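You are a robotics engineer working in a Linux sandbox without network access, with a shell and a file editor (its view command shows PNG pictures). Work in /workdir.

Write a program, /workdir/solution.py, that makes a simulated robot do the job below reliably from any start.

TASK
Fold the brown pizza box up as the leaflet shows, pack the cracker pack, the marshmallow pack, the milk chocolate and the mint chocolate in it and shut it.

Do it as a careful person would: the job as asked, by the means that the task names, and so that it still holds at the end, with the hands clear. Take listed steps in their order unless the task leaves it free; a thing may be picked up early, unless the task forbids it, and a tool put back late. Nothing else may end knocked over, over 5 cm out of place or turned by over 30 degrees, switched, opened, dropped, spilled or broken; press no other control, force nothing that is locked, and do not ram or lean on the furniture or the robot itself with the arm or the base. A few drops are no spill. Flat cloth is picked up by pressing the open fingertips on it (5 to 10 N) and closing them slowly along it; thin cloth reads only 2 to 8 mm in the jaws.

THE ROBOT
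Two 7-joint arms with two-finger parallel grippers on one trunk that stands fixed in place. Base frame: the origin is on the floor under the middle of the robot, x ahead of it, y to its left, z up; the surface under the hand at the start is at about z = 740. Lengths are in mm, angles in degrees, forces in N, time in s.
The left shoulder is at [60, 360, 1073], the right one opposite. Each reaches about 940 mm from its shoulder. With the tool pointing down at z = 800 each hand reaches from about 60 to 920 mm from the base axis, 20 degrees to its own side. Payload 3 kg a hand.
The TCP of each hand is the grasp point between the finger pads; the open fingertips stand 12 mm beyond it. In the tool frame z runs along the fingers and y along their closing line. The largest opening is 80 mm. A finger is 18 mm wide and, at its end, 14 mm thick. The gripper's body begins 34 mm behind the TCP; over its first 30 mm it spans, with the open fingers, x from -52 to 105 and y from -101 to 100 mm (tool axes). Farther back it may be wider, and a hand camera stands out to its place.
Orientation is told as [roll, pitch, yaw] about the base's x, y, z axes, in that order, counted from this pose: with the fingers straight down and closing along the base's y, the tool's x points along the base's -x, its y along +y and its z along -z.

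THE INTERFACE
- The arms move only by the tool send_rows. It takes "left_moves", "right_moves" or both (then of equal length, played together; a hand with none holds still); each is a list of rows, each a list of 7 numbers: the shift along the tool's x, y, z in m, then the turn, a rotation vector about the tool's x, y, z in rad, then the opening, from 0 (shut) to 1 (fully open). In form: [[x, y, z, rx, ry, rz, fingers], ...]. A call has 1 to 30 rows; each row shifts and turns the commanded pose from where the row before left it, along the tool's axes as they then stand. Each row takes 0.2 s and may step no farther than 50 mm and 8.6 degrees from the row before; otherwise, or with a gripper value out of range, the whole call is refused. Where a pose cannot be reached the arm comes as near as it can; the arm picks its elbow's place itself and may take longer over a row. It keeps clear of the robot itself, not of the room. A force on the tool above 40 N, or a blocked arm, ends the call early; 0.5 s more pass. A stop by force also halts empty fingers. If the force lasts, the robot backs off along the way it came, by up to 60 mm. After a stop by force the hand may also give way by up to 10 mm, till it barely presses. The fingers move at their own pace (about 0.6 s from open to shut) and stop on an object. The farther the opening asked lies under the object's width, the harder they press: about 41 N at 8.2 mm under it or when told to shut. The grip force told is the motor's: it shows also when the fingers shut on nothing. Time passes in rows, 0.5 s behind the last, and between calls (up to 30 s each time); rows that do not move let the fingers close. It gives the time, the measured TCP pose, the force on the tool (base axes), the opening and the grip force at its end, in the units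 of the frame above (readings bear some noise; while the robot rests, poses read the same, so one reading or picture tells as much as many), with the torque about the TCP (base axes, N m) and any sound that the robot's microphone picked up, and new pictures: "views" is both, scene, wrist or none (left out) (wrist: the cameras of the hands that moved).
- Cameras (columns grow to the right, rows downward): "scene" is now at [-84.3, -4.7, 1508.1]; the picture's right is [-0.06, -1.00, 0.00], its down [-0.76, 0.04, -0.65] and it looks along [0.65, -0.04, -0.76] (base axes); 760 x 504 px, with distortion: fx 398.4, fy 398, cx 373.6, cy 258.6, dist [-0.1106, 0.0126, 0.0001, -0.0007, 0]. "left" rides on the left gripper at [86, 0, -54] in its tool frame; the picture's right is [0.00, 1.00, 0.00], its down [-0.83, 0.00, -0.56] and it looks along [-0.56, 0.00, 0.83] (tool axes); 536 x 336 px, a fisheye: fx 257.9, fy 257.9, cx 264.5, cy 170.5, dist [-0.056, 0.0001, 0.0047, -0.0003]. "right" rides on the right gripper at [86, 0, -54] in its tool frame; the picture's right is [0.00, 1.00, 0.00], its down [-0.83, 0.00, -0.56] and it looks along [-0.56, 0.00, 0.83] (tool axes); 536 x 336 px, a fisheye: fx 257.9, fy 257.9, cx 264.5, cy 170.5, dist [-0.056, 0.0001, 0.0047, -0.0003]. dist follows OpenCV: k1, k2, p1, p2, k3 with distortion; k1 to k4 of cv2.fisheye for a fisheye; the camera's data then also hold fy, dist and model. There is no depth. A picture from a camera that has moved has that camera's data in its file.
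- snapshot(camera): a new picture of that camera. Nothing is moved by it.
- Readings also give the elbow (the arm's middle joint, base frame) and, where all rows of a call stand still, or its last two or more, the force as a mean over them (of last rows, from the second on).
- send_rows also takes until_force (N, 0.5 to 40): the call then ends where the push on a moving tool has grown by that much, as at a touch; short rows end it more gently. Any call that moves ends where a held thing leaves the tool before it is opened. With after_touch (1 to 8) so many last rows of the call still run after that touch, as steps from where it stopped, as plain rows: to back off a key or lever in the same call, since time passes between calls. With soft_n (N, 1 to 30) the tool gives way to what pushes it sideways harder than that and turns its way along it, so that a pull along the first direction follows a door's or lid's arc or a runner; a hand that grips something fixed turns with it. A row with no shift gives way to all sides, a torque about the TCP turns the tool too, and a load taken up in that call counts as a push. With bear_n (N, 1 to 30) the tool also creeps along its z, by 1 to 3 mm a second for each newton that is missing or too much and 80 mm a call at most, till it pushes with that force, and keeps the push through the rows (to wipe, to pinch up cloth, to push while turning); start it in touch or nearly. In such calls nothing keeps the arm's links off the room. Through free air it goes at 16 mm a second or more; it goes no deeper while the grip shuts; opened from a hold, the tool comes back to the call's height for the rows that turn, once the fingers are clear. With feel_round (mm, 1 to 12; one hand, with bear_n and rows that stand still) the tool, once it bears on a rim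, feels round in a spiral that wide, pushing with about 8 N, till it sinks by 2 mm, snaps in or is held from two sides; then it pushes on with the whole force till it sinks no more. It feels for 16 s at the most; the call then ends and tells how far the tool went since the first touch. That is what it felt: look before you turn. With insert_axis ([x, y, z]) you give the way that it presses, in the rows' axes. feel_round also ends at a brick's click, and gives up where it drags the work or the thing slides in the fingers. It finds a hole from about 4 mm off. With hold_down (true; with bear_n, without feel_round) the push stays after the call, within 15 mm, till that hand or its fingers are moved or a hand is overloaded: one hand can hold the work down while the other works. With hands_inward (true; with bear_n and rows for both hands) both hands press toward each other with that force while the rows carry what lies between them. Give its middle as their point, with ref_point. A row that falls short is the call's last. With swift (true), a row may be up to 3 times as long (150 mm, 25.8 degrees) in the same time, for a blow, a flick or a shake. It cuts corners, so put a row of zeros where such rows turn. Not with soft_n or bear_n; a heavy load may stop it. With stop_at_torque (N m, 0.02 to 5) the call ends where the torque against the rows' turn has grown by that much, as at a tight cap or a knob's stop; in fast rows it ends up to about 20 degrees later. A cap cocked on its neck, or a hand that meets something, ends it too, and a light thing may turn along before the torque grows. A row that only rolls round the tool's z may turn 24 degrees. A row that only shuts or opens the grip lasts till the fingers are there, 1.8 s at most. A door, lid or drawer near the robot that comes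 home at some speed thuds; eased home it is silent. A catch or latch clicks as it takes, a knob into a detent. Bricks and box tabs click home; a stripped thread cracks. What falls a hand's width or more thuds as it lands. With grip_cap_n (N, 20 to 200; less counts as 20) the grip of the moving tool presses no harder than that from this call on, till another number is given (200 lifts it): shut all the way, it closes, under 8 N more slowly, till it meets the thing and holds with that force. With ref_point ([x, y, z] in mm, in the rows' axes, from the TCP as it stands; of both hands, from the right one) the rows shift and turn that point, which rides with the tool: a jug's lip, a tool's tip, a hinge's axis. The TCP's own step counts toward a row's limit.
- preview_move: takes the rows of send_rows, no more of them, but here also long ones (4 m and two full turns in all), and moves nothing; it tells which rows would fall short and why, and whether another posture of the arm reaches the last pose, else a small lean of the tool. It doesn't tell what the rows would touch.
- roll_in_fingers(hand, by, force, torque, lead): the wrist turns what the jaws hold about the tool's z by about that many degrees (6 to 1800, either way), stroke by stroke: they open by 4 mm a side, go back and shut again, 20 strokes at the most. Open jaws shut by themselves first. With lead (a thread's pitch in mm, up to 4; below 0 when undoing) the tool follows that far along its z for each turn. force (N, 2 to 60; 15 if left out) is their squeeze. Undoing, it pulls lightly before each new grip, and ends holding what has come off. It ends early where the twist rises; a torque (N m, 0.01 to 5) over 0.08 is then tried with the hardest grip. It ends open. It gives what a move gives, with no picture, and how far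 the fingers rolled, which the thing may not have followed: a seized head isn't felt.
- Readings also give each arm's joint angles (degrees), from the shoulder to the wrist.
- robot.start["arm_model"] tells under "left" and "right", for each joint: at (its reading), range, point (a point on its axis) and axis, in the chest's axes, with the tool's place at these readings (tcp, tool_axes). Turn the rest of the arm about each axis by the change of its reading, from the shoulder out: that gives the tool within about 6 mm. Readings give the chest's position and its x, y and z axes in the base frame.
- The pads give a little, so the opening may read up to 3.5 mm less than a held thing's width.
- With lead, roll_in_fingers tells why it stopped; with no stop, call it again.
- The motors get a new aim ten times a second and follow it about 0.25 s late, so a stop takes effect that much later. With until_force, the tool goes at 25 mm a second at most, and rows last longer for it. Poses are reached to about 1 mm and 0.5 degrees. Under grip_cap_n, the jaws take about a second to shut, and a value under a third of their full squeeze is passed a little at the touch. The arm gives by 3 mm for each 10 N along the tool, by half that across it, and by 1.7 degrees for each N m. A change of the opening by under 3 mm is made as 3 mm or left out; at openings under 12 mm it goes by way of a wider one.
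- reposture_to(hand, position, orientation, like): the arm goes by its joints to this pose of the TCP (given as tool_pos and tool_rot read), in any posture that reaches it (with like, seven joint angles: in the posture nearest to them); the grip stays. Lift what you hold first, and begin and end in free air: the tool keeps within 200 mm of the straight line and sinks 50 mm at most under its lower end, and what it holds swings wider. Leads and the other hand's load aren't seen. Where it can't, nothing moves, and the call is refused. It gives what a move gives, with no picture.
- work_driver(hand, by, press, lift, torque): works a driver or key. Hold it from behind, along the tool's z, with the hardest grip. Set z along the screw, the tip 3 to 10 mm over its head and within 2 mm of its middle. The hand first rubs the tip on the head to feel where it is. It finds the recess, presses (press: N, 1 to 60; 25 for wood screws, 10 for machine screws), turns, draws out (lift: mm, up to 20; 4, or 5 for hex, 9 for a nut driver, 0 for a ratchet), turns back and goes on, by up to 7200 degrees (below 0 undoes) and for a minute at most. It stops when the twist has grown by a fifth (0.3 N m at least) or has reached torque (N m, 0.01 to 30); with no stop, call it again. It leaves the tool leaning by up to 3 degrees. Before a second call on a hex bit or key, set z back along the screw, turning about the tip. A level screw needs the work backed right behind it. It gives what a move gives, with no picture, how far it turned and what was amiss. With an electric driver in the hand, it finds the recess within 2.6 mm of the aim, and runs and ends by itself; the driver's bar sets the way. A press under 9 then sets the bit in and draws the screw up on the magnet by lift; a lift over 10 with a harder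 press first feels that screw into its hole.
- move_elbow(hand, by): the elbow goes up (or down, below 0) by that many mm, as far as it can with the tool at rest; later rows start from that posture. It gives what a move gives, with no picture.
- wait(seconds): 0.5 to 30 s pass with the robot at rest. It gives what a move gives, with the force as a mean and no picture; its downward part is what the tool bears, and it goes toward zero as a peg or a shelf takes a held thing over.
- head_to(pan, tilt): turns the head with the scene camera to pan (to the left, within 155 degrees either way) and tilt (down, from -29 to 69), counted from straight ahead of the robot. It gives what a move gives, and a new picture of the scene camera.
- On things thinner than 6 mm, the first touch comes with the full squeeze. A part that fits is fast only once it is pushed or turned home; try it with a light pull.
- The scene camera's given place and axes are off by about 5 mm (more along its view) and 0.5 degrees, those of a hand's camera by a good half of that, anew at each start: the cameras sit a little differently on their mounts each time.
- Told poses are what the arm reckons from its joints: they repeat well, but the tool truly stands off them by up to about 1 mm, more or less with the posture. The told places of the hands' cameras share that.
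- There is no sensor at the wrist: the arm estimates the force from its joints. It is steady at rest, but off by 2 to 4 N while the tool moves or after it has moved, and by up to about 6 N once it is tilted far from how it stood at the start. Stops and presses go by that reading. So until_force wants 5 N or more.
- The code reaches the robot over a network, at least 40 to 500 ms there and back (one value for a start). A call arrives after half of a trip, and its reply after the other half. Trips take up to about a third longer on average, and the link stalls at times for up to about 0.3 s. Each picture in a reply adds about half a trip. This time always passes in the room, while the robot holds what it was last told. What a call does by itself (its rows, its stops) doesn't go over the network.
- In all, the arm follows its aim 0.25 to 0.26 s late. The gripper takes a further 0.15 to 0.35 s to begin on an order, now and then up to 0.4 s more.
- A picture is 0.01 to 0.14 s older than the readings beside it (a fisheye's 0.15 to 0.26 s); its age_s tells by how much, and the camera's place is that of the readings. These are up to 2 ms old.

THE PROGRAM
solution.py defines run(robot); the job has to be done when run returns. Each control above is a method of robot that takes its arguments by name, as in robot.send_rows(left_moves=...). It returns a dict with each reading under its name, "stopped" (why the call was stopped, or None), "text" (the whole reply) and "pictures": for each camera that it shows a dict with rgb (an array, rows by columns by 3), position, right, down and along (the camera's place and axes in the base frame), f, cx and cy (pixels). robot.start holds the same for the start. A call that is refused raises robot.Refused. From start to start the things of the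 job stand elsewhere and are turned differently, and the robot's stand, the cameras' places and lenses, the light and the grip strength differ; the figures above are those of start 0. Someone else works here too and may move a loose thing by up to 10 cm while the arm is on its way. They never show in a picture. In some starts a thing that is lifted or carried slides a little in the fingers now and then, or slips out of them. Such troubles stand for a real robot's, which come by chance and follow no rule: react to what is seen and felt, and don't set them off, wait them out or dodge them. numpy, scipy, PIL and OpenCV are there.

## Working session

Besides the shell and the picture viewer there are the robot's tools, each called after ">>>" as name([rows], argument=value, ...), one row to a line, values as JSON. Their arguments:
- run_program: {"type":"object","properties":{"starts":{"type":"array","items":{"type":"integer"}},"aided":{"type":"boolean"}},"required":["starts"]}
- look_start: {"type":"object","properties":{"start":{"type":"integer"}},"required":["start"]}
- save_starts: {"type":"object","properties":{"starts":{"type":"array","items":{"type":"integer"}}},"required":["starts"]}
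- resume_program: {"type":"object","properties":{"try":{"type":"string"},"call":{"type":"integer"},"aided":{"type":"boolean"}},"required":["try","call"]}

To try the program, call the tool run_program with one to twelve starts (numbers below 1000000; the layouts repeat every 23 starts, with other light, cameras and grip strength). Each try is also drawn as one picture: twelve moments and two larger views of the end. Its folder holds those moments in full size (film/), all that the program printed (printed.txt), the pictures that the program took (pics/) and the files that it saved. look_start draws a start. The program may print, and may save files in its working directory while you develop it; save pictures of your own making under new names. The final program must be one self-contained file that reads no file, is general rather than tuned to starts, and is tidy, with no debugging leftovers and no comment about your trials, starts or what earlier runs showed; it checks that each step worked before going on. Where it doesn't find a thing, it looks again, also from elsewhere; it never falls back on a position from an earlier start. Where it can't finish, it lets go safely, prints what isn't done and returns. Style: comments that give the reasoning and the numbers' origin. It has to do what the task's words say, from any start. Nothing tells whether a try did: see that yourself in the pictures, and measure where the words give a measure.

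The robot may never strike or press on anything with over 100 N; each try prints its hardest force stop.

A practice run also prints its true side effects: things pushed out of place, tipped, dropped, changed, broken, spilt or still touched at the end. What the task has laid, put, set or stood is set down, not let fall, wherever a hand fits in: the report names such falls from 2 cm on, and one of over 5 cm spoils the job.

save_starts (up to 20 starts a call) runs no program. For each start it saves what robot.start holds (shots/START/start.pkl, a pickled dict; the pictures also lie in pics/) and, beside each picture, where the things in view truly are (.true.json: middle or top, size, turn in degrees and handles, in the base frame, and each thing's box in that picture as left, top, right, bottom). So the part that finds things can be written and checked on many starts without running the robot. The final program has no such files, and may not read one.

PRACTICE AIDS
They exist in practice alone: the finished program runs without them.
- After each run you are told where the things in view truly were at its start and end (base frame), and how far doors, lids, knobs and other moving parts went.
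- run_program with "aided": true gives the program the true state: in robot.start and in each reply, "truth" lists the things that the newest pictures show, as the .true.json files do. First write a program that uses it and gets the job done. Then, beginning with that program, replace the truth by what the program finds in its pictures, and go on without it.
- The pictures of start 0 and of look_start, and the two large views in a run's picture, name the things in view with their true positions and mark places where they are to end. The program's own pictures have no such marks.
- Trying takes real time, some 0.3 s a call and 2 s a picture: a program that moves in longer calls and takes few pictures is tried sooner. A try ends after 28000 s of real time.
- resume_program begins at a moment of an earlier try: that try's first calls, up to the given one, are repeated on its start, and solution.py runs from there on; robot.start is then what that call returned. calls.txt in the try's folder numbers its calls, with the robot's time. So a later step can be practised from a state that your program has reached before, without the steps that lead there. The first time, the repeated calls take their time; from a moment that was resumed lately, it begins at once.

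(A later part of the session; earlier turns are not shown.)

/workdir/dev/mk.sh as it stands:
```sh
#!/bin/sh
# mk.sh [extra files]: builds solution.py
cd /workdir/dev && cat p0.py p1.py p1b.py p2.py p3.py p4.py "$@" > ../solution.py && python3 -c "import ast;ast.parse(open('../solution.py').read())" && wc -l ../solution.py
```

View /tmp/s.png

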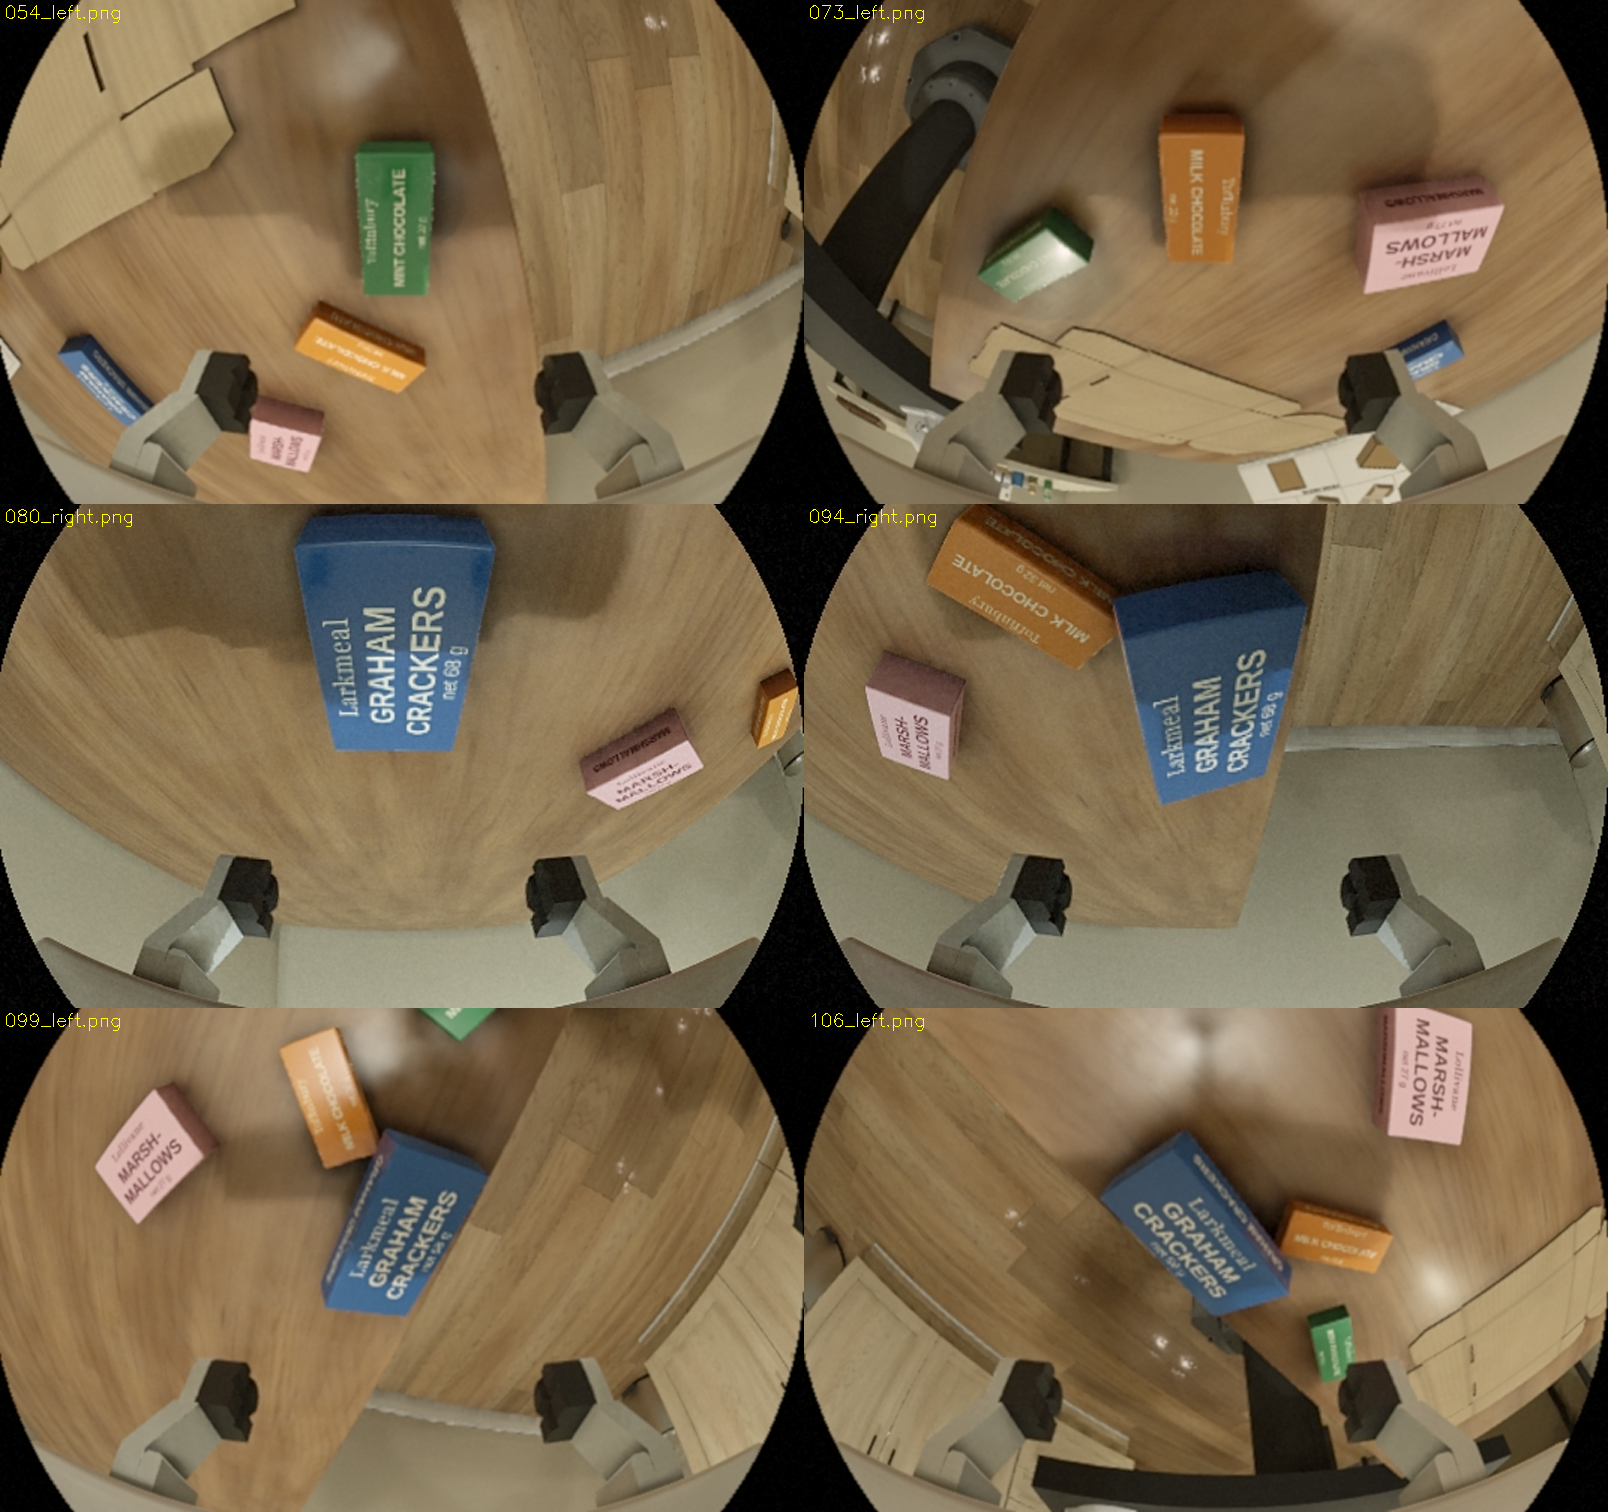

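```bash
cd /workdir; cat dev/p3.py; dev/mk.sh hook.py
```

```text
# ---------------------------------------------------------------------------------------------------
# Room on the table.  The table's frame has its origin at the near corner, x toward the back and y to the left.
# ---------------------------------------------------------------------------------------------------
DEPTH = 530                         # the leaflet stands at the back of the table, 575 mm from the front edge
MARGIN = 4                          # between a finger and what lies beside it; a pack is placed to about 2 mm
Grasp = namedtuple('Grasp', 'hand pose width plain twist')  # the pose is told in the pack's frame; twist is joint 7


def on_table(table, points):
    """How far the points lie inside the table's edges."""
    return table.into(points)[..., :2].min(-1)


def block(frame, half_width, front, back, height):
    return frame.moved(0, (front + back) / 2, 0), (2 * half_width, back - front, height)


def standing_box(frame):
    """What stands up of the box once its walls, wings and flap are folded."""
    return [block(frame, 82, -87, 87, 51), block(frame, 78, 87, FLAP_Y + 30, 42)]


def walls_around(frame):
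    """The same for a pack that lies in the box or on its lid.  The walls are made thick toward the outside, so that
    none passes between the points by which a hand is tested."""
    sides = [block(frame.moved(k * 96, 0, 0), 20, -87, FLAP_Y, 51) for k in (-1, 1)]
    return sides + [block(frame, 82, y, y + depth, 51) for y, depth in ((-116, 40), (78, 20), (FLAP_Y, 40))]


def top_at(point, blocks):
    """The height of the topmost block under the point, or the table's."""
    return max([TABLE_Z] + [frame.origin[2] + size[2] for frame, size in blocks
                            if (abs(frame.into(point))[:2] < vec(*size[:2]) / 2).all()])


def clearance(points, blocks):
    """The distance of each point from the nearest block: (the frame under its middle, its size)."""
    gaps = [np.linalg.norm((abs(frame.into(points)) - vec(*size) / (2, 2, 1)).clip(0), axis=-1) for frame, size in blocks]
    return np.min(gaps + [np.full(points.shape[:-1], 100.0)], 0)


def footprint(name):
    length, width, _ = PACKS[name]
    return np.array([(x * length / 2, y * width / 2, 0) for x in np.linspace(-1, 1, 5) for y in (-1, 0, 1)])


def corners(name):
    return np.array(list(itertools.product((-0.5, 0.5), (-0.5, 0.5), (0, 1)))) * PACKS[name]


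def hand_points(pose):
    """Points on the fingers, which flare to 28 mm, and on the underside of the gripper's body and its camera."""
    fingers = [(x, k * (pose.opening / 2 + y), z) for x in (-FINGER_X, 0, FINGER_X) for k in (-1, 1)
               for y, z in ((0, TIP), (7, TIP), (FINGER_Y, TIP), (21, 2), (28, -8))]
    body = [(x, y, z) for x in (-31, 31) for y in range(-100, 101, 25) for z in (-34, -70)]
    return pose.p + np.array(fingers + body + [(-52, 0, -34), (-52, 0, -70), (105, 0, -40)]) @ pose.R.T


@functools.cache
def ways_to_grasp(name):
    """(cost, pose in the pack's frame, width between the jaws), the cheapest first.  A plain grasp, from straight above
    across the middle, costs nothing.  The others lean, take the pack by an end or askew, and so reach 140 mm farther."""
    ways = []
    for quarter, lean, end, skew, tilt in itertools.product(
            range(4), (0, 15, 30, 45, -15, -25), (0, 0.7, 1, -0.7, -1), (0, 12, -12, 25, -25), (0, 10, -10)):
        length, width = PACKS[name][:2][::-1 if quarter % 2 else 1]
        between = width / cos(skew) + 2 * FINGER_X * abs(sin(skew))
        if between > 75 or end * lean < 0:
            continue
        place = Frame(0, 0, 0, 90 * quarter).moved(-end * (length / 2 - 1 - width / 2 * abs(sin(skew))), 0, skew)
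        R = turn(X, tilt) @ turn(Y, -lean) @ np.diag([1.0, -1.0, -1.0])
        # Upright fingertips end a third of the way up the pack; leaning ones keep 4 mm off the table.
        tip = max(PACKS[name][2] / 3, 4 + FINGER_X * abs(sin(lean)) + (between / 2 + 20) * abs(sin(tilt)))
        cost = abs(lean) / 12 + 3 * abs(end) + abs(skew) / 6 + abs(tilt) / 2.5 + max(0, between - 60) / 2.5
        ways.append((cost, place.pose(Pose((tip + TIP * cos(lean)) * Z, R, min(80, between + 18))), width))
    return sorted(ways, key=lambda way: way[0])


def ways_to_grasp_tilted(name, pack):
    """The same for a pack that leans or stands on edge.  The jaws close along any of its edges that is about level, at
    its middle or off it, so that the palm, 34 mm behind the TCP, stays clear of it."""
    size, up, ways = vec(*PACKS[name]), Z @ pack.axes, []
    for jaws, lean, play, *off in itertools.product(
            (X, Y, Z, -X, -Y, -Z), (0, 15, -15, 35, -35), (22, 12), *[(0, 0.25, -0.25, 0.42, -0.42)] * 3):
        width, slope = abs(jaws) @ size, abs(jaws @ up)
        if width > 75 or slope > sin(30) or jaws @ off:
            continue
        along, point = turn(jaws, lean) @ unit(jaws * (jaws @ up) - up), size * (Z / 2 + off)
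        if ((point - corners(name)) @ along).max() < 30:
            cost = abs(lean) / 12 + 3 * np.abs(off).sum() + 10 * slope + max(0, width - 60) / 2.5 + 30 / play
            ways.append((cost, Pose(point, np.array([np.cross(jaws, along), jaws, along]).T, min(80, width + play)), width))
    return sorted(ways, key=lambda way: way[0])


def best_grasp(name, pack, blocks, margin=MARGIN):
    """The cheapest grasp that an arm reaches and that keeps the hand off the table and the blocks, with its cost."""
    best = math.inf, None
    for cost, local, width in ways_to_grasp_tilted(name, pack) if pack.tilt else ways_to_grasp(name):
        if cost > best[0]:
            break
        pose = pack.pose(local)
        if pack.tilt and hand_points(pose)[:, 2].min() < TABLE_Z + 6:
            continue
        for hand in HANDS:
            span, twist = reach_of(hand, pose)
            # The left hand is the one that packs, and its joint 7 stands at -45 to 45 over the box.
            total = (cost + 0.8 * max(0, span - STRETCH + 5) + (hand == 'right')
                     + abs(twist) / 500 + max(0, abs(twist + 45) - 158) / 3)
            if span < 716 and total < best[0] and clearance(hand_points(pose), blocks).min() > margin:
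                best = total, Grasp(hand, local, width, cost == 0 and hand == 'left' and span < STRETCH + 3, twist)
    return best


def free_spot(name, pack, grasp, table, keep_off, others, later):
    """Where to lay the pack: off the blocks keep_off, with room for the hand among the others, and where the left hand
    can take it plainly among the blocks that stand later."""
    shifts = grid(Frame(0, 0, 0, 0), np.arange(300, 850, 8), np.arange(-250, 700, 8)).reshape(-1, 1, 3)
    shifts = shifts[(on_table(table, shifts) > 30)[:, 0] & (table.into(shifts)[:, 0, 0] < DEPTH - 50)]
    plain = ways_to_grasp(name)[0][1]
    best = math.inf, None
    for angle in (0, 30, -30, 60, -60, 90, -90):
        frame = Frame(0, 0, TABLE_Z, pack.yaw + angle)
        outline, held = frame.out(footprint(name)) + shifts, frame.pose(grasp.pose)
        room = np.minimum(clearance(outline, keep_off + others), on_table(table, outline)).min(1)
        hand = np.minimum(clearance(hand_points(held) + shifts, others).min(1),
                          clearance(hand_points(frame.pose(plain)) + shifts, later).min(1))
        span, twist = reach_of(grasp.hand, held._replace(p=held.p + shifts[:, 0]))
        distance = np.linalg.norm((shifts[:, 0] - SHOULDER['left'])[:, :2], axis=1)
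        cost = ((14 - room).clip(0) + (8 - hand).clip(0) - room.clip(0, 35) / 15
                + (span - STRETCH).clip(0) + (420 - span).clip(0)
                + (abs(twist + 45) - 150).clip(0) + (abs(twist - grasp.twist) - 150).clip(0)
                + (distance - 765).clip(0) / 4 + np.linalg.norm((shifts[:, 0] - pack.origin)[:, :2], axis=1) / 120 + abs(angle) / 90)
        if cost.min() < best[0]:
            best = cost.min(), Frame(*shifts[cost.argmin(), 0, :2], TABLE_Z, frame.yaw)
    return best


def place_box(table, poses, supported, overhanging=(), near=None):
    """The box frame at which the arms reach these (hand, pose), the supported points (x, y, margin) lie on the
    table and the overhanging ones beyond it.  Best is square to the robot, a little to the right of its middle."""
    shifts = grid(Frame(0, 0, 0, 0), np.arange(420, 620, 3), np.arange(-280, 140, 3)).reshape(-1, 3)
    best = math.inf, None
    for yaw in np.arange(-125, -84, 5) if near is None else near.yaw + np.arange(-25, 26, 5):
        frame = Frame(0, 0, TABLE_Z, yaw)
        cost = np.linalg.norm(shifts - (480, -115, 0), axis=1) / 50 + abs(yaw + 90) / 4
        if near is not None:
            cost += np.linalg.norm((shifts - near.origin)[:, :2], axis=1) / 25 + abs(yaw - near.yaw) / 4
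        for hand, pose in poses:
            pose = frame.pose(pose)
            pose = pose._replace(p=pose.p + shifts)
            # An arm follows less closely when nearly stretched.  Nearer than 360 mm to its own shoulder,
            # it swings its wrist inward, toward the other one.
            span = reach_of(hand, pose)[0]
            cost += (span - STRETCH + 10).clip(0) + (span - STRETCH + 30).clip(0) / 10
            cost += (table.into(pose.p)[:, 0] - DEPTH + 30).clip(0)
            cost += (360 - np.linalg.norm((pose.p - SHOULDER[hand])[:, :2], axis=1)).clip(0)
        for sign, points in ((1, supported), (-1, overhanging)):
            for x, y, margin in points:
                cost += (margin - sign * on_table(table, frame.out((x, y, 0)) + shifts)).clip(0)
        if cost.min() < best[0]:
            best = cost.min(), Frame(*shifts[cost.argmin(), :2], TABLE_Z, yaw)
    return best[1]


def apart(a, b, lever=200):
    """How far two frames are apart, with their turn counted at this distance."""
    return np.linalg.norm(a.origin - b.origin) + lever * abs(math.radians(wrap(a.yaw - b.yaw)))


def between_frames(a, b, step):
    return [a.toward(b, share) for share in np.linspace(0, 1, int(apart(a, b) / step) + 2)]


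# ---------------------------------------------------------------------------------------------------
# Poses at the box, in the box frame
# ---------------------------------------------------------------------------------------------------
SET = 0.57                          # a crease springs back to this share of the angle to which it was bent
SIDE_Y, WING_Y = 25, 227            # where the fingers push: the flat blank balances at the first


def finger_room(frame):
    """The blocks that hold the fingers while they push on the sides and the wings."""
    return [block(frame, 153, SIDE_Y - 16, SIDE_Y + 16, 50), block(frame, 141, WING_Y - 16, WING_Y + 16, 50)]


def lookout(hand):
    """High over the hand's own side; its camera then sees the whole box."""
    return hand_at((SIDE[hand] * 130, 40, 220), -Z, SIDE[hand] * X, 80)


def edge_grip(hand, frame, y, tilt):
    """Shut fingers on the table against the side edge of the blank, leaning by tilt toward their shoulder."""
    outward, point = SIDE[hand] * X, vec(SIDE[hand] * (FLOOR_X + WALL), y, 0)
    pose = corner_at(point, outward, -3)
    Q = turn(unit(np.cross(Z, frame.into(SHOULDER[hand]) - point)), tilt)
    pose = Pose(point + Q @ (pose.p - point), Q @ pose.R, 0)
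    return raised(pose, -(pose.p + pose.R @ vec(0, 0, TIP))[2] + abs(pose.R[2, :2]) @ (FINGER_X, FINGER_Y))


def edge_grips(frame):
    """The grip on both edges that is nearest to the point of balance and in reach, and its y."""
    for y, tilt in ((SIDE_Y, 0), (SIDE_Y, 6), (-40, 6), (-100, 6), (-100, 12), (-100, 17)):
        grips = {hand: edge_grip(hand, frame, y, 0) for hand in HANDS}
        for hand in HANDS:
            if reach_of(hand, frame.pose(grips[hand]))[0] > STRETCH - 8:
                grips[hand] = edge_grip(hand, frame, y, tilt)
        if all(reach_of(hand, frame.pose(grip))[0] < STRETCH - 8 for hand, grip in grips.items()):
            break
    return grips, y


class Rims:
    """The two sides, the two wings or the flap, and the poses of the fingers that fold them.  The creases lie hinge
    away from the point middle.  Each is bent to peak degrees for hold seconds, and should then stay at enough."""

    def __init__(self, names, middle, hinge, width, peak, hold, enough):
        self.names, self.middle, self.hinge, self.width = names, middle, hinge, width
        self.peak, self.hold, self.enough = peak, hold, enough
        self.pair, self.edge, self.foot = len(names) == 2, hinge + width, (hinge + HALF, 3, 0)
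        self.outward = {hand: PANELS[name][3] for hand, name in names.items()}
        self.level = dict.fromkeys(names, 0)

    def finger(self, hand, x, z, lean=-6):
        way = self.outward[hand]
        return corner_at(self.middle + x * way + (z + self.level[hand]) * Z, way, lean, 1 if self.pair else -1)

    def behind(self, angle):
        """x, z and lean for a finger behind a rim at this angle.  Up to the upright its side pushes the rim's edge,
        11.5 mm above its tip; beyond that its corner pushes the rim's face."""
        along = self.width - (angle >= 90) * np.interp(angle, (90, 140), (11.5, 7.5))
        x, z = self.hinge + along * cos(angle) + HALF * sin(angle), HALF + along * sin(angle) - HALF * cos(angle)
        if angle < 90:
            return x, max(z - 11.5, 1), 0
        return x, z, min(0.4 * (angle - 90), 20) if self.pair else -3


def on_lid(back, lid, along, inside=0.0):
    """The point so far along the lid from its crease and so far off its inner side, at these two crease angles."""
    slope = back + lid
    return vec(0, FLOOR_Y + BACK * cos(back) + along * cos(slope) - inside * sin(slope),
               HALF + BACK * sin(back) + along * sin(slope) + inside * cos(slope))


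def on_flap(back, lid, flap, along, inside=0.0):
    slope = back + lid + flap
    return on_lid(back, lid, LID) + along * vec(0, cos(slope), sin(slope)) + inside * vec(0, -sin(slope), cos(slope))


def rear_finger_at(point, lean=0):
    """The wide open right hand with the tip of its rear pad at the point; the front finger is lower by lean."""
    return hand_at(point - 40 * vec(0, cos(lean), sin(lean)), vec(0, sin(lean), -cos(lean)), X, 80)


def backstop(x, y, z):
    """The left hand's shut fingers behind the back wall, leaning out of the right hand's way."""
    return corner_at(vec(x, y + FINGER_X, z), vec(-sin(40), cos(40), 0), 35)


def front_clamp(x=0, z=10, lean=0, opening=30):
    """The left hand astride the finished front wall."""
    return hand_at((x, -80.5, z), -Z * cos(lean) + X * sin(lean), -X, opening)


def plan_places(table):
    """Where the box is to lie for its walls, for its flap, and for packing and shutting."""
    squeezes = [(h, corner_at(vec(SIDE[h] * x, y, 0), SIDE[h] * X, -6)) for h in HANDS for x, y in ((131, SIDE_Y), (119, WING_Y))]
    ears = [(h, hand_at((SIDE[h] * x, y, 31), -Z, SIDE[h] * X)) for h in HANDS for x, y in ((79, -123), (125, -75))]
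    # The front wall is lifted from beyond the table's edge, while its crease lies on the table.
    walls = place_box(table, squeezes + ears, [(0, -FLOOR_Y, 20), (-131, SIDE_Y, 10), (131, SIDE_Y, 10)],
                      [(x, TIP_Y + 7, 14) for x in (-FINGER_Y, 0, FINGER_Y)])
    flap = [('right', corner_at(vec(0, FLAP_Y + RIM + 5, 0), Y, -6, -1)), ('left', front_clamp())]
    shut = [('right', hand_at((0, FLAP_Y + 13, 16), -Z, X)), ('right', rear_finger_at(vec(0, -20, 50))),
            ('left', backstop(-25, 100, 32))]
    corners = [(-FLOOR_X, -87, 10), (FLOOR_X, -87, -25)]        # the left one gets pressed down
    flap_place = place_box(table, flap, [(0, -50, 5), (0, FLAP_Y + RIM, 30)], near=walls)
    return walls, flap_place, place_box(table, shut, corners, near=flap_place)
2001 ../solution.py
```

>>> run_program(starts=[209,219,217,211], aided=true)

```text
start 209: the program ran to its end; ended at 954 s after 446 calls; force stops 6, the hardest at 57 N; side effects: none; picture: runs/070_start209/film.png
truly, at the start (base frame, mm): brown pizza box middle [535.0, -146.0, 741.0], turned -136.0 degrees; cracker pack middle [783.0, -79.0, 751.0], turned -4.0 degrees; brown pizza box inside top [536.0, -147.0, 743.0], turned -136.0 degrees; marshmallow pack middle [698.0, 6.0, 752.0], turned 29.0 degrees; milk chocolate middle [615.0, 118.0, 748.0], turned -40.0 degrees; mint chocolate middle [672.0, 251.0, 748.0], turned -32.0 degrees; brown pizza box right side middle [461.0, -218.0, 741.0], turned to 0.0 degrees (shut 90.0, open 0.0); brown pizza box left front ear middle [532.0, 5.0, 741.0], turned to -0.0 degrees (shut 90.0, open 0.0); brown pizza box front wall middle [459.0, -68.0, 741.0], turned to -0.0 degrees (shut 90.0, open 0.0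); brown pizza box right front ear middle [384.0, -138.0, 741.0], turned to -0.0 degrees (shut 90.0, open 0.0); brown pizza box back wall middle [610.0, -223.0, 741.0], turned to -0.0 degrees (shut 90.0, open 0.0); brown pizza box right back ear middle [536.0, -295.0, 741.0], turned to 0.0 degrees (shut 90.0, open 0.0); brown pizza box wall top middle [440.0, -48.0, 741.0], turned to -0.0 degrees (shut 90.0, open 0.0); brown pizza box left side middle [609.0, -74.0, 741.0], turned to 0.0 degrees (shut 90.0, open 0.0); brown pizza box inner wall middle [422.0, -29.0, 741.0], turned to 0.0 degrees (shut 90.0, open 0.0); brown pizza box left back ear middle [684.0, -151.0, 741.0], turned to 0.0 degrees (shut 90.0, open 0.0)
truly, at the end (base frame, mm): brown pizza box middle [402.0, -83.0, 741.0], turned -103.0 degrees; cracker pack middle [439.0, -91.0, 754.0], turned -103.0 degrees; brown pizza box inside top [404.0, -84.0, 743.0], turned -103.0 degrees; marshmallow pack middle [371.0, -77.0, 755.0], turned -13.0 degrees; milk chocolate middle [438.0, -91.0, 773.0], turned -103.0 degrees; mint chocolate middle [376.0, -79.0, 775.0], turned -13.0 degrees; brown pizza box right lid wing middle [453.0, -172.0, 851.0], turned to 88.5 degrees (shut 90.0, open 0.0); brown pizza box lid flap middle [470.0, -99.0, 948.0], turned to -37.4 degrees (shut 90.0, open 0.0); brown pizza box lid middle [488.0, -103.0, 854.0], turned to 56.5 degrees (shut 90.0, open 0.0); brown pizza box right back ear middle [470.0, -153.0, 765.0], turned to 87.1 degrees (shut 90.0, open 0.0); brown pizza box right side middle [384.0, -160.0, 766.0], turned to 90.0 degrees (shut 90.0, open 0.0); brown pizza box back wall middle [498.0, -106.0, 761.0], turned to 51.9 degrees (shut 90.0, open 0.0);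 brown pizza box left lid wing middle [487.0, -26.0, 851.0], turned to 88.4 degrees (shut 90.0, open 0.0); brown pizza box wall top middle [323.0, -65.0, 789.0], turned to 92.5 degrees (shut 90.0, open 0.0); brown pizza box left back ear middle [494.0, -51.0, 766.0], turned to 87.0 degrees (shut 90.0, open 0.0)
truly, parts that move: brown pizza box right side turns from 90 (shut) to 0 (open) degrees: 0 at the start, 0 to 141.7 on the way, 90 at the end; brown pizza box left front ear turns from 90 (shut) to 0 (open) degrees: -0 at the start, -8.1 to 148.3 on the way, 89.6 at the end; brown pizza box front wall turns from 90 (shut) to 0 (open) degrees: -0 at the start, -0 to 90.9 on the way, 89.4 at the end; brown pizza box right front ear turns from 90 (shut) to 0 (open) degrees: -0 at the start, -11.5 to 147.1 on the way, 89.6 at the end; brown pizza box back wall turns from 90 (shut) to 0 (open) degrees: -0 at the start, -1.1 to 90.5 on the way, 51.9 at the end; brown pizza box right back ear turns from 90 (shut) to 0 (open) degrees: 0 at the start, -11.8 to 148 on the way, 87.1 at the end; brown pizza box wall top turns from 90 (shut) to 0 (open) degrees: -0 at the start, -0 to 98.5 on the way, 92.5 at the end; brown pizza box left side turns from 90 (shut) to 0 (open) degrees: 0 at the start, 0 to 140.1 on the way, 89.8 at the end
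survey 13 t22; set_out 96 t186; fold_sides 128 t271; fold_ears 162 t346; 194 ['roll_in'] stopped in row 4 (left hand): the held thing left the tool; 
fold_front 207 t447; fold_wings 243 t529; fold_flap 280 t605; 288 ['lay_in'] stopped in row 4 (left hand): the held thing left the tool; 
The cracker pack slipped out.
pack 369 t787; 415 ['lower_lid'] stopped in row 11 (right hand): the force on the tool passed
416 ['lower_lid'] stopped in row 6 (right hand): the force on the tool passed 
417 ['lower_lid'] stopped in row 5 (right hand): the force on the tool passed 
Letting go, since stopped in row 5 (right hand): the force on the tool passed its limit at 57 N (the readings are from after the stop); the commanded pose is now the measured one.
431 ['lower_lid'] stopped in row 11 (right hand): the force on the tool passed
432 ['lower_lid'] stopped in row 6 (right hand): the force on the tool passed 
433 ['lower_lid'] stopped in row 6 (right hand): the force on the tool passed 
Letting go, since stopped in row 6 (right hand): the force on the tool passed its limit at 53 N (the readings are from after the stop); the commanded pose is now the measured one.
shut 442 t940; Stopped at shutting the lid: it did not work in 3 goes.  Not done: shutting the lid.
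let_go 444 t946;

start 219: the program ran to its end; ended at 799 s after 406 calls; force stops 0; side effects: none; picture: runs/070_start219/film.png
truly, at the start (base frame, mm): brown pizza box middle [554.0, -113.0, 741.0], turned -139.0 degrees; cracker pack middle [813.0, -21.0, 751.0], turned -138.0 degrees; brown pizza box inside top [555.0, -115.0, 743.0], turned -139.0 degrees; marshmallow pack middle [694.0, 20.0, 752.0], turned -173.0 degrees; milk chocolate middle [639.0, 167.0, 748.0], turned -98.0 degrees; mint chocolate middle [547.0, 111.0, 748.0], turned -155.0 degrees; brown pizza box right side middle [476.0, -181.0, 741.0], turned to 0.0 degrees (shut 90.0, open 0.0); brown pizza box right back ear middle [547.0, -262.0, 741.0], turned to 0.0 degrees (shut 90.0, open 0.0); brown pizza box back wall middle [625.0, -195.0, 741.0], turned to -0.0 degrees (shut 90.0, open 0.0); brown pizza box right front ear middle [404.0, -98.0, 741.0], turned to -0.0 degrees (shut 90.0, open 0.0); brown pizza box left front ear middle [559.0, 37.0, 741.0], turned to -0.0 degrees (shut 90.0, open 0.0); brown pizza box right lid wing middle [624.0, -336.0, 741.0], turned to 0.0 degrees (shut 90.0, open 0.0); brown pizza box front wall middle [483.0, -32.0, 741.0], turned to -0.0 degrees (shut 90.0, open 0.0); brown pizza box lid middle [692.0, -273.0, 741.0], turned to 0.0 degrees (shut 90.0, open 0.0); brown pizza box left side middle [632.0, -46.0, 741.0], turned to 0.0 degrees (shut 90.0, open 0.0); brown pizza box left back ear middle [702.0, -127.0, 741.0], turned to 0.0 degrees (shut 90.0, open 0.0)
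truly, at the end (base frame, mm): brown pizza box inside top [433.0, -76.0, 743.0], turned -89.0 degrees; brown pizza box right lid wing middle [437.0, -151.0, 771.0], turned to 88.5 degrees (shut 90.0, open 0.0); brown pizza box right side middle [433.0, -155.0, 766.0], turned to 89.2 degrees (shut 90.0, open 0.0); brown pizza box lid middle [438.0, -75.0, 789.0], turned to 92.8 degrees (shut 90.0, open 0.0); brown pizza box wall top middle [350.0, -77.0, 790.0], turned to 85.7 degrees (shut 90.0, open 0.0); brown pizza box back wall middle [516.0, -74.0, 766.0], turned to 87.3 degrees (shut 90.0, open 0.0); brown pizza box lid flap middle [359.0, -77.0, 770.0], turned to 86.8 degrees (shut 90.0, open 0.0); brown pizza box inner wall middle [354.0, -77.0, 766.0], turned to 93.4 degrees (shut 90.0, open 0.0); brown pizza box front wall middle [347.0, -77.0, 766.0], turned to 89.4 degrees (shut 90.0, open 0.0); leaflet middle [862.0, -431.0, 873.0], turned -135.0 degrees
truly, parts that move: brown pizza box right side turns from 90 (shut) to 0 (open) degrees: 0 at the start, 0 to 138.7 on the way, 89.2 at the end; brown pizza box right back ear turns from 90 (shut) to 0 (open) degrees: 0 at the start, -6.2 to 148 on the way, 89.5 at the end; brown pizza box back wall turns from 90 (shut) to 0 (open) degrees: -0 at the start, -1.1 to 90.5 on the way, 87.3 at the end; brown pizza box right front ear turns from 90 (shut) to 0 (open) degrees: -0 at the start, -6 to 148.2 on the way, 89.6 at the end; brown pizza box left front ear turns from 90 (shut) to 0 (open) degrees: -0 at the start, -6.7 to 148.3 on the way, 89.6 at the end; brown pizza box right lid wing turns from 90 (shut) to 0 (open) degrees: 0 at the start, 0 to 155.3 on the way, 88.5 at the end; brown pizza box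 front wall turns from 90 (shut) to 0 (open) degrees: -0 at the start, -0 to 91.2 on the way, 89.4 at the end; brown pizza box lid turns from 90 (shut) to 0 (open) degrees: 0 at the start, -0.9 to 92.8 on the way, 92.8 at the end
survey 13 t19; set_out 111 t193; fold_sides 143 t272; fold_ears 177 t343; fold_front 221 t433; fold_wings 257 t506; fold_flap 294 t574; pack 361 t703; shut 402 t788; The box is folded, packed and shut.
let_go 404 t792;

start 217: the program ran to its end; ended at 686 s after 364 calls; force stops 0; side effects: none; picture: runs/070_start217/film.png
truly, at the start (base frame, mm): brown pizza box middle [507.0, -164.0, 741.0], turned -113.0 degrees; cracker pack middle [822.0, 71.0, 751.0], turned 51.0 degrees; brown pizza box inside top [509.0, -164.0, 743.0], turned -113.0 degrees; marshmallow pack middle [701.0, 135.0, 752.0], turned -178.0 degrees; milk chocolate middle [547.0, 24.0, 748.0], turned -66.0 degrees; mint chocolate middle [528.0, 121.0, 748.0], turned -133.0 degrees; brown pizza box back wall middle [607.0, -206.0, 741.0], turned to -0.0 degrees (shut 90.0, open 0.0); brown pizza box right back ear middle [566.0, -300.0, 741.0], turned to 0.0 degrees (shut 90.0, open 0.0); brown pizza box right lid wing middle [668.0, -332.0, 741.0], turned to 0.0 degrees (shut 90.0, open 0.0); brown pizza box lid middle [702.0, -245.0, 741.0], turned to 0.0 degrees (shut 90.0, open 0.0); brown pizza box right side middle [467.0, -259.0, 741.0], turned to 0.0 degrees (shut 90.0, open 0.0); brown pizza box left back ear middle [646.0, -110.0, 741.0], turned to 0.0 degrees (shut 90.0, open 0.0); brown pizza box left lid wing middle [741.0, -161.0, 741.0], turned to 0.0 degrees (shut 90.0, open 0.0); brown pizza box left side middle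 [547.0, -68.0, 741.0], turned to -0.0 degrees (shut 90.0, open 0.0); brown pizza box lid flap middle [792.0, -284.0, 741.0], turned to 0.0 degrees (shut 90.0, open 0.0); brown pizza box front wall middle [407.0, -122.0, 741.0], turned to -0.0 degrees (shut 90.0, open 0.0)
truly, at the end (base frame, mm): brown pizza box inside top [443.0, -119.0, 743.0], turned -90.0 degrees; brown pizza box right lid wing middle [445.0, -195.0, 771.0], turned to 87.7 degrees (shut 90.0, open 0.0); brown pizza box right side middle [441.0, -199.0, 766.0], turned to 89.2 degrees (shut 90.0, open 0.0); brown pizza box lid middle [449.0, -119.0, 789.0], turned to 92.7 degrees (shut 90.0, open 0.0); brown pizza box wall top middle [361.0, -119.0, 790.0], turned to 85.8 degrees (shut 90.0, open 0.0); brown pizza box back wall middle [527.0, -120.0, 766.0], turned to 87.5 degrees (shut 90.0, open 0.0); brown pizza box lid flap middle [369.0, -119.0, 769.0], turned to 86.9 degrees (shut 90.0, open 0.0); brown pizza box inner wall middle [364.0, -119.0, 766.0], turned to 93.3 degrees (shut 90.0, open 0.0); brown pizza box front wall middle [357.0, -119.0, 766.0], turned to 89.4 degrees (shut 90.0, open 0.0); brown pizza box left lid wing middle [446.0, -44.0, 771.0], turned to 87.8 degrees (shut 90.0, open 0.0)
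truly, parts that move: brown pizza box back wall turns from 90 (shut) to 0 (open) degrees: -0 at the start, -1.1 to 90.5 on the way, 87.5 at the end; brown pizza box right back ear turns from 90 (shut) to 0 (open) degrees: 0 at the start, -7.7 to 147.2 on the way, 89.6 at the end; brown pizza box right lid wing turns from 90 (shut) to 0 (open) degrees: 0 at the start, 0 to 152.1 on the way, 87.7 at the end; brown pizza box lid turns from 90 (shut) to 0 (open) degrees: 0 at the start, -1.1 to 92.7 on the way, 92.7 at the end; brown pizza box right side turns from 90 (shut) to 0 (open) degrees: 0 at the start, 0 to 139.8 on the way, 89.2 at the end; brown pizza box left back ear turns from 90 (shut) to 0 (open) degrees: 0 at the start, -9.3 to 148.6 on the way, 89.6 at the end; brown pizza box left lid wing turns from 90 (shut) to 0 (open) degrees: 0 at the start, 0 to 153.2 on the way, 87.8 at the end; brown pizza box left side turns from 90 (shut) to 0 (open) degrees: -0 at the start, -0 to 140.5 on the way, 89.2 at the end
survey 13 t18; set_out 64 t108; fold_sides 97 t186; fold_ears 131 t252; 162 ['roll_in'] stopped in row 4 (left hand): the held thing left the tool; 
fold_front 176 t337; fold_wings 212 t408; fold_flap 248 t473; pack 319 t595; shut 360 t674; The box is folded, packed and shut.
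let_go 362 t679;

start 211: the program ran to its end; ended at 761 s after 400 calls; force stops 0; side effects: none; picture: runs/070_start211/film.png
truly, at the start (base frame, mm): brown pizza box middle [614.0, -22.0, 741.0], turned -149.0 degrees; cracker pack middle [879.0, 96.0, 751.0], turned 36.0 degrees; brown pizza box inside top [615.0, -23.0, 743.0], turned -149.0 degrees; marshmallow pack middle [831.0, 203.0, 752.0], turned -106.0 degrees; milk chocolate middle [864.0, -87.0, 748.0], turned 52.0 degrees; mint chocolate middle [667.0, 194.0, 748.0], turned -8.0 degrees; brown pizza box right back ear middle [580.0, -167.0, 741.0], turned to 0.0 degrees (shut 90.0, open 0.0); brown pizza box right lid wing middle [643.0, -254.0, 741.0], turned to 0.0 degrees (shut 90.0, open 0.0); brown pizza box back wall middle [669.0, -115.0, 741.0], turned to -0.0 degrees (shut 90.0, open 0.0); brown pizza box right side middle [525.0, -74.0, 741.0], turned to 0.0 degrees (shut 90.0, open 0.0); brown pizza box lid middle [721.0, -204.0, 741.0], turned to -0.0 degrees (shut 90.0, open 0.0); brown pizza box inner wall middle [531.0, 118.0, 741.0], turned to 0.0 degrees (shut 90.0, open 0.0); brown pizza box wall top middle [545.0, 95.0, 741.0], turned to -0.0 degrees (shut 90.0, open 0.0); brown pizza box front wall middle [559.0, 71.0, 741.0], turned to -0.0 degrees (shut 90.0, open 0.0); brown pizza box lid flap middle [771.0, -288.0, 741.0], turned to 0.0 degrees (shut 90.0, open 0.0); brown pizza box left front ear middle [646.0, 125.0, 741.0], turned to -0.0 degrees (shut 90.0, open 0.0)
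truly, at the end (base frame, mm): brown pizza box inside top [503.0, 0.0, 743.0], turned -110.0 degrees; brown pizza box right lid wing middle [480.0, -71.0, 769.0], turned to 88.2 degrees (shut 90.0, open 0.0); brown pizza box right side middle [475.0, -74.0, 766.0], turned to 89.4 degrees (shut 90.0, open 0.0); brown pizza box left side middle [528.0, 76.0, 766.0], turned to 89.4 degrees (shut 90.0, open 0.0); brown pizza box left lid wing middle [531.0, 70.0, 769.0], turned to 88.6 degrees (shut 90.0, open 0.0)
truly, parts that move: brown pizza box right back ear turns from 90 (shut) to 0 (open) degrees: 0 at the start, -6.9 to 148 on the way, 89.5 at the end; brown pizza box right lid wing turns from 90 (shut) to 0 (open) degrees: 0 at the start, 0 to 154.3 on the way, 88.2 at the end; brown pizza box back wall turns from 90 (shut) to 0 (open) degrees: -0 at the start, -1.1 to 90.5 on the way, 87.4 at the end; brown pizza box right side turns from 90 (shut) to 0 (open) degrees: 0 at the start, 0 to 139.4 on the way, 89.4 at the end; brown pizza box lid turns from 90 (shut) to 0 (open) degrees: -0 at the start, -1.2 to 93.8 on the way, 93.8 at the end; brown pizza box inner wall turns from 90 (shut) to 0 (open) degrees: 0 at the start, 0 to 112 on the way, 91.9 at the end; brown pizza box wall top turns from 90 (shut) to 0 (open) degrees: -0 at the start, -0 to 98.5 on the way, 87.3 at the end; brown pizza box front wall turns from 90 (shut) to 0 (open) degrees: -0 at the start, -0 to 91.2 on the way, 89.4 at the end
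survey 13 t18; set_out 105 t176; fold_sides 136 t252; fold_ears 170 t319; 202 ['roll_in'] stopped in row 4 (left hand): the held thing left the tool; 
fold_front 215 t406; fold_wings 251 t477; fold_flap 288 t548; pack 355 t671; shut 396 t750; The box is folded, packed and shut.
let_go 398 t754;
```

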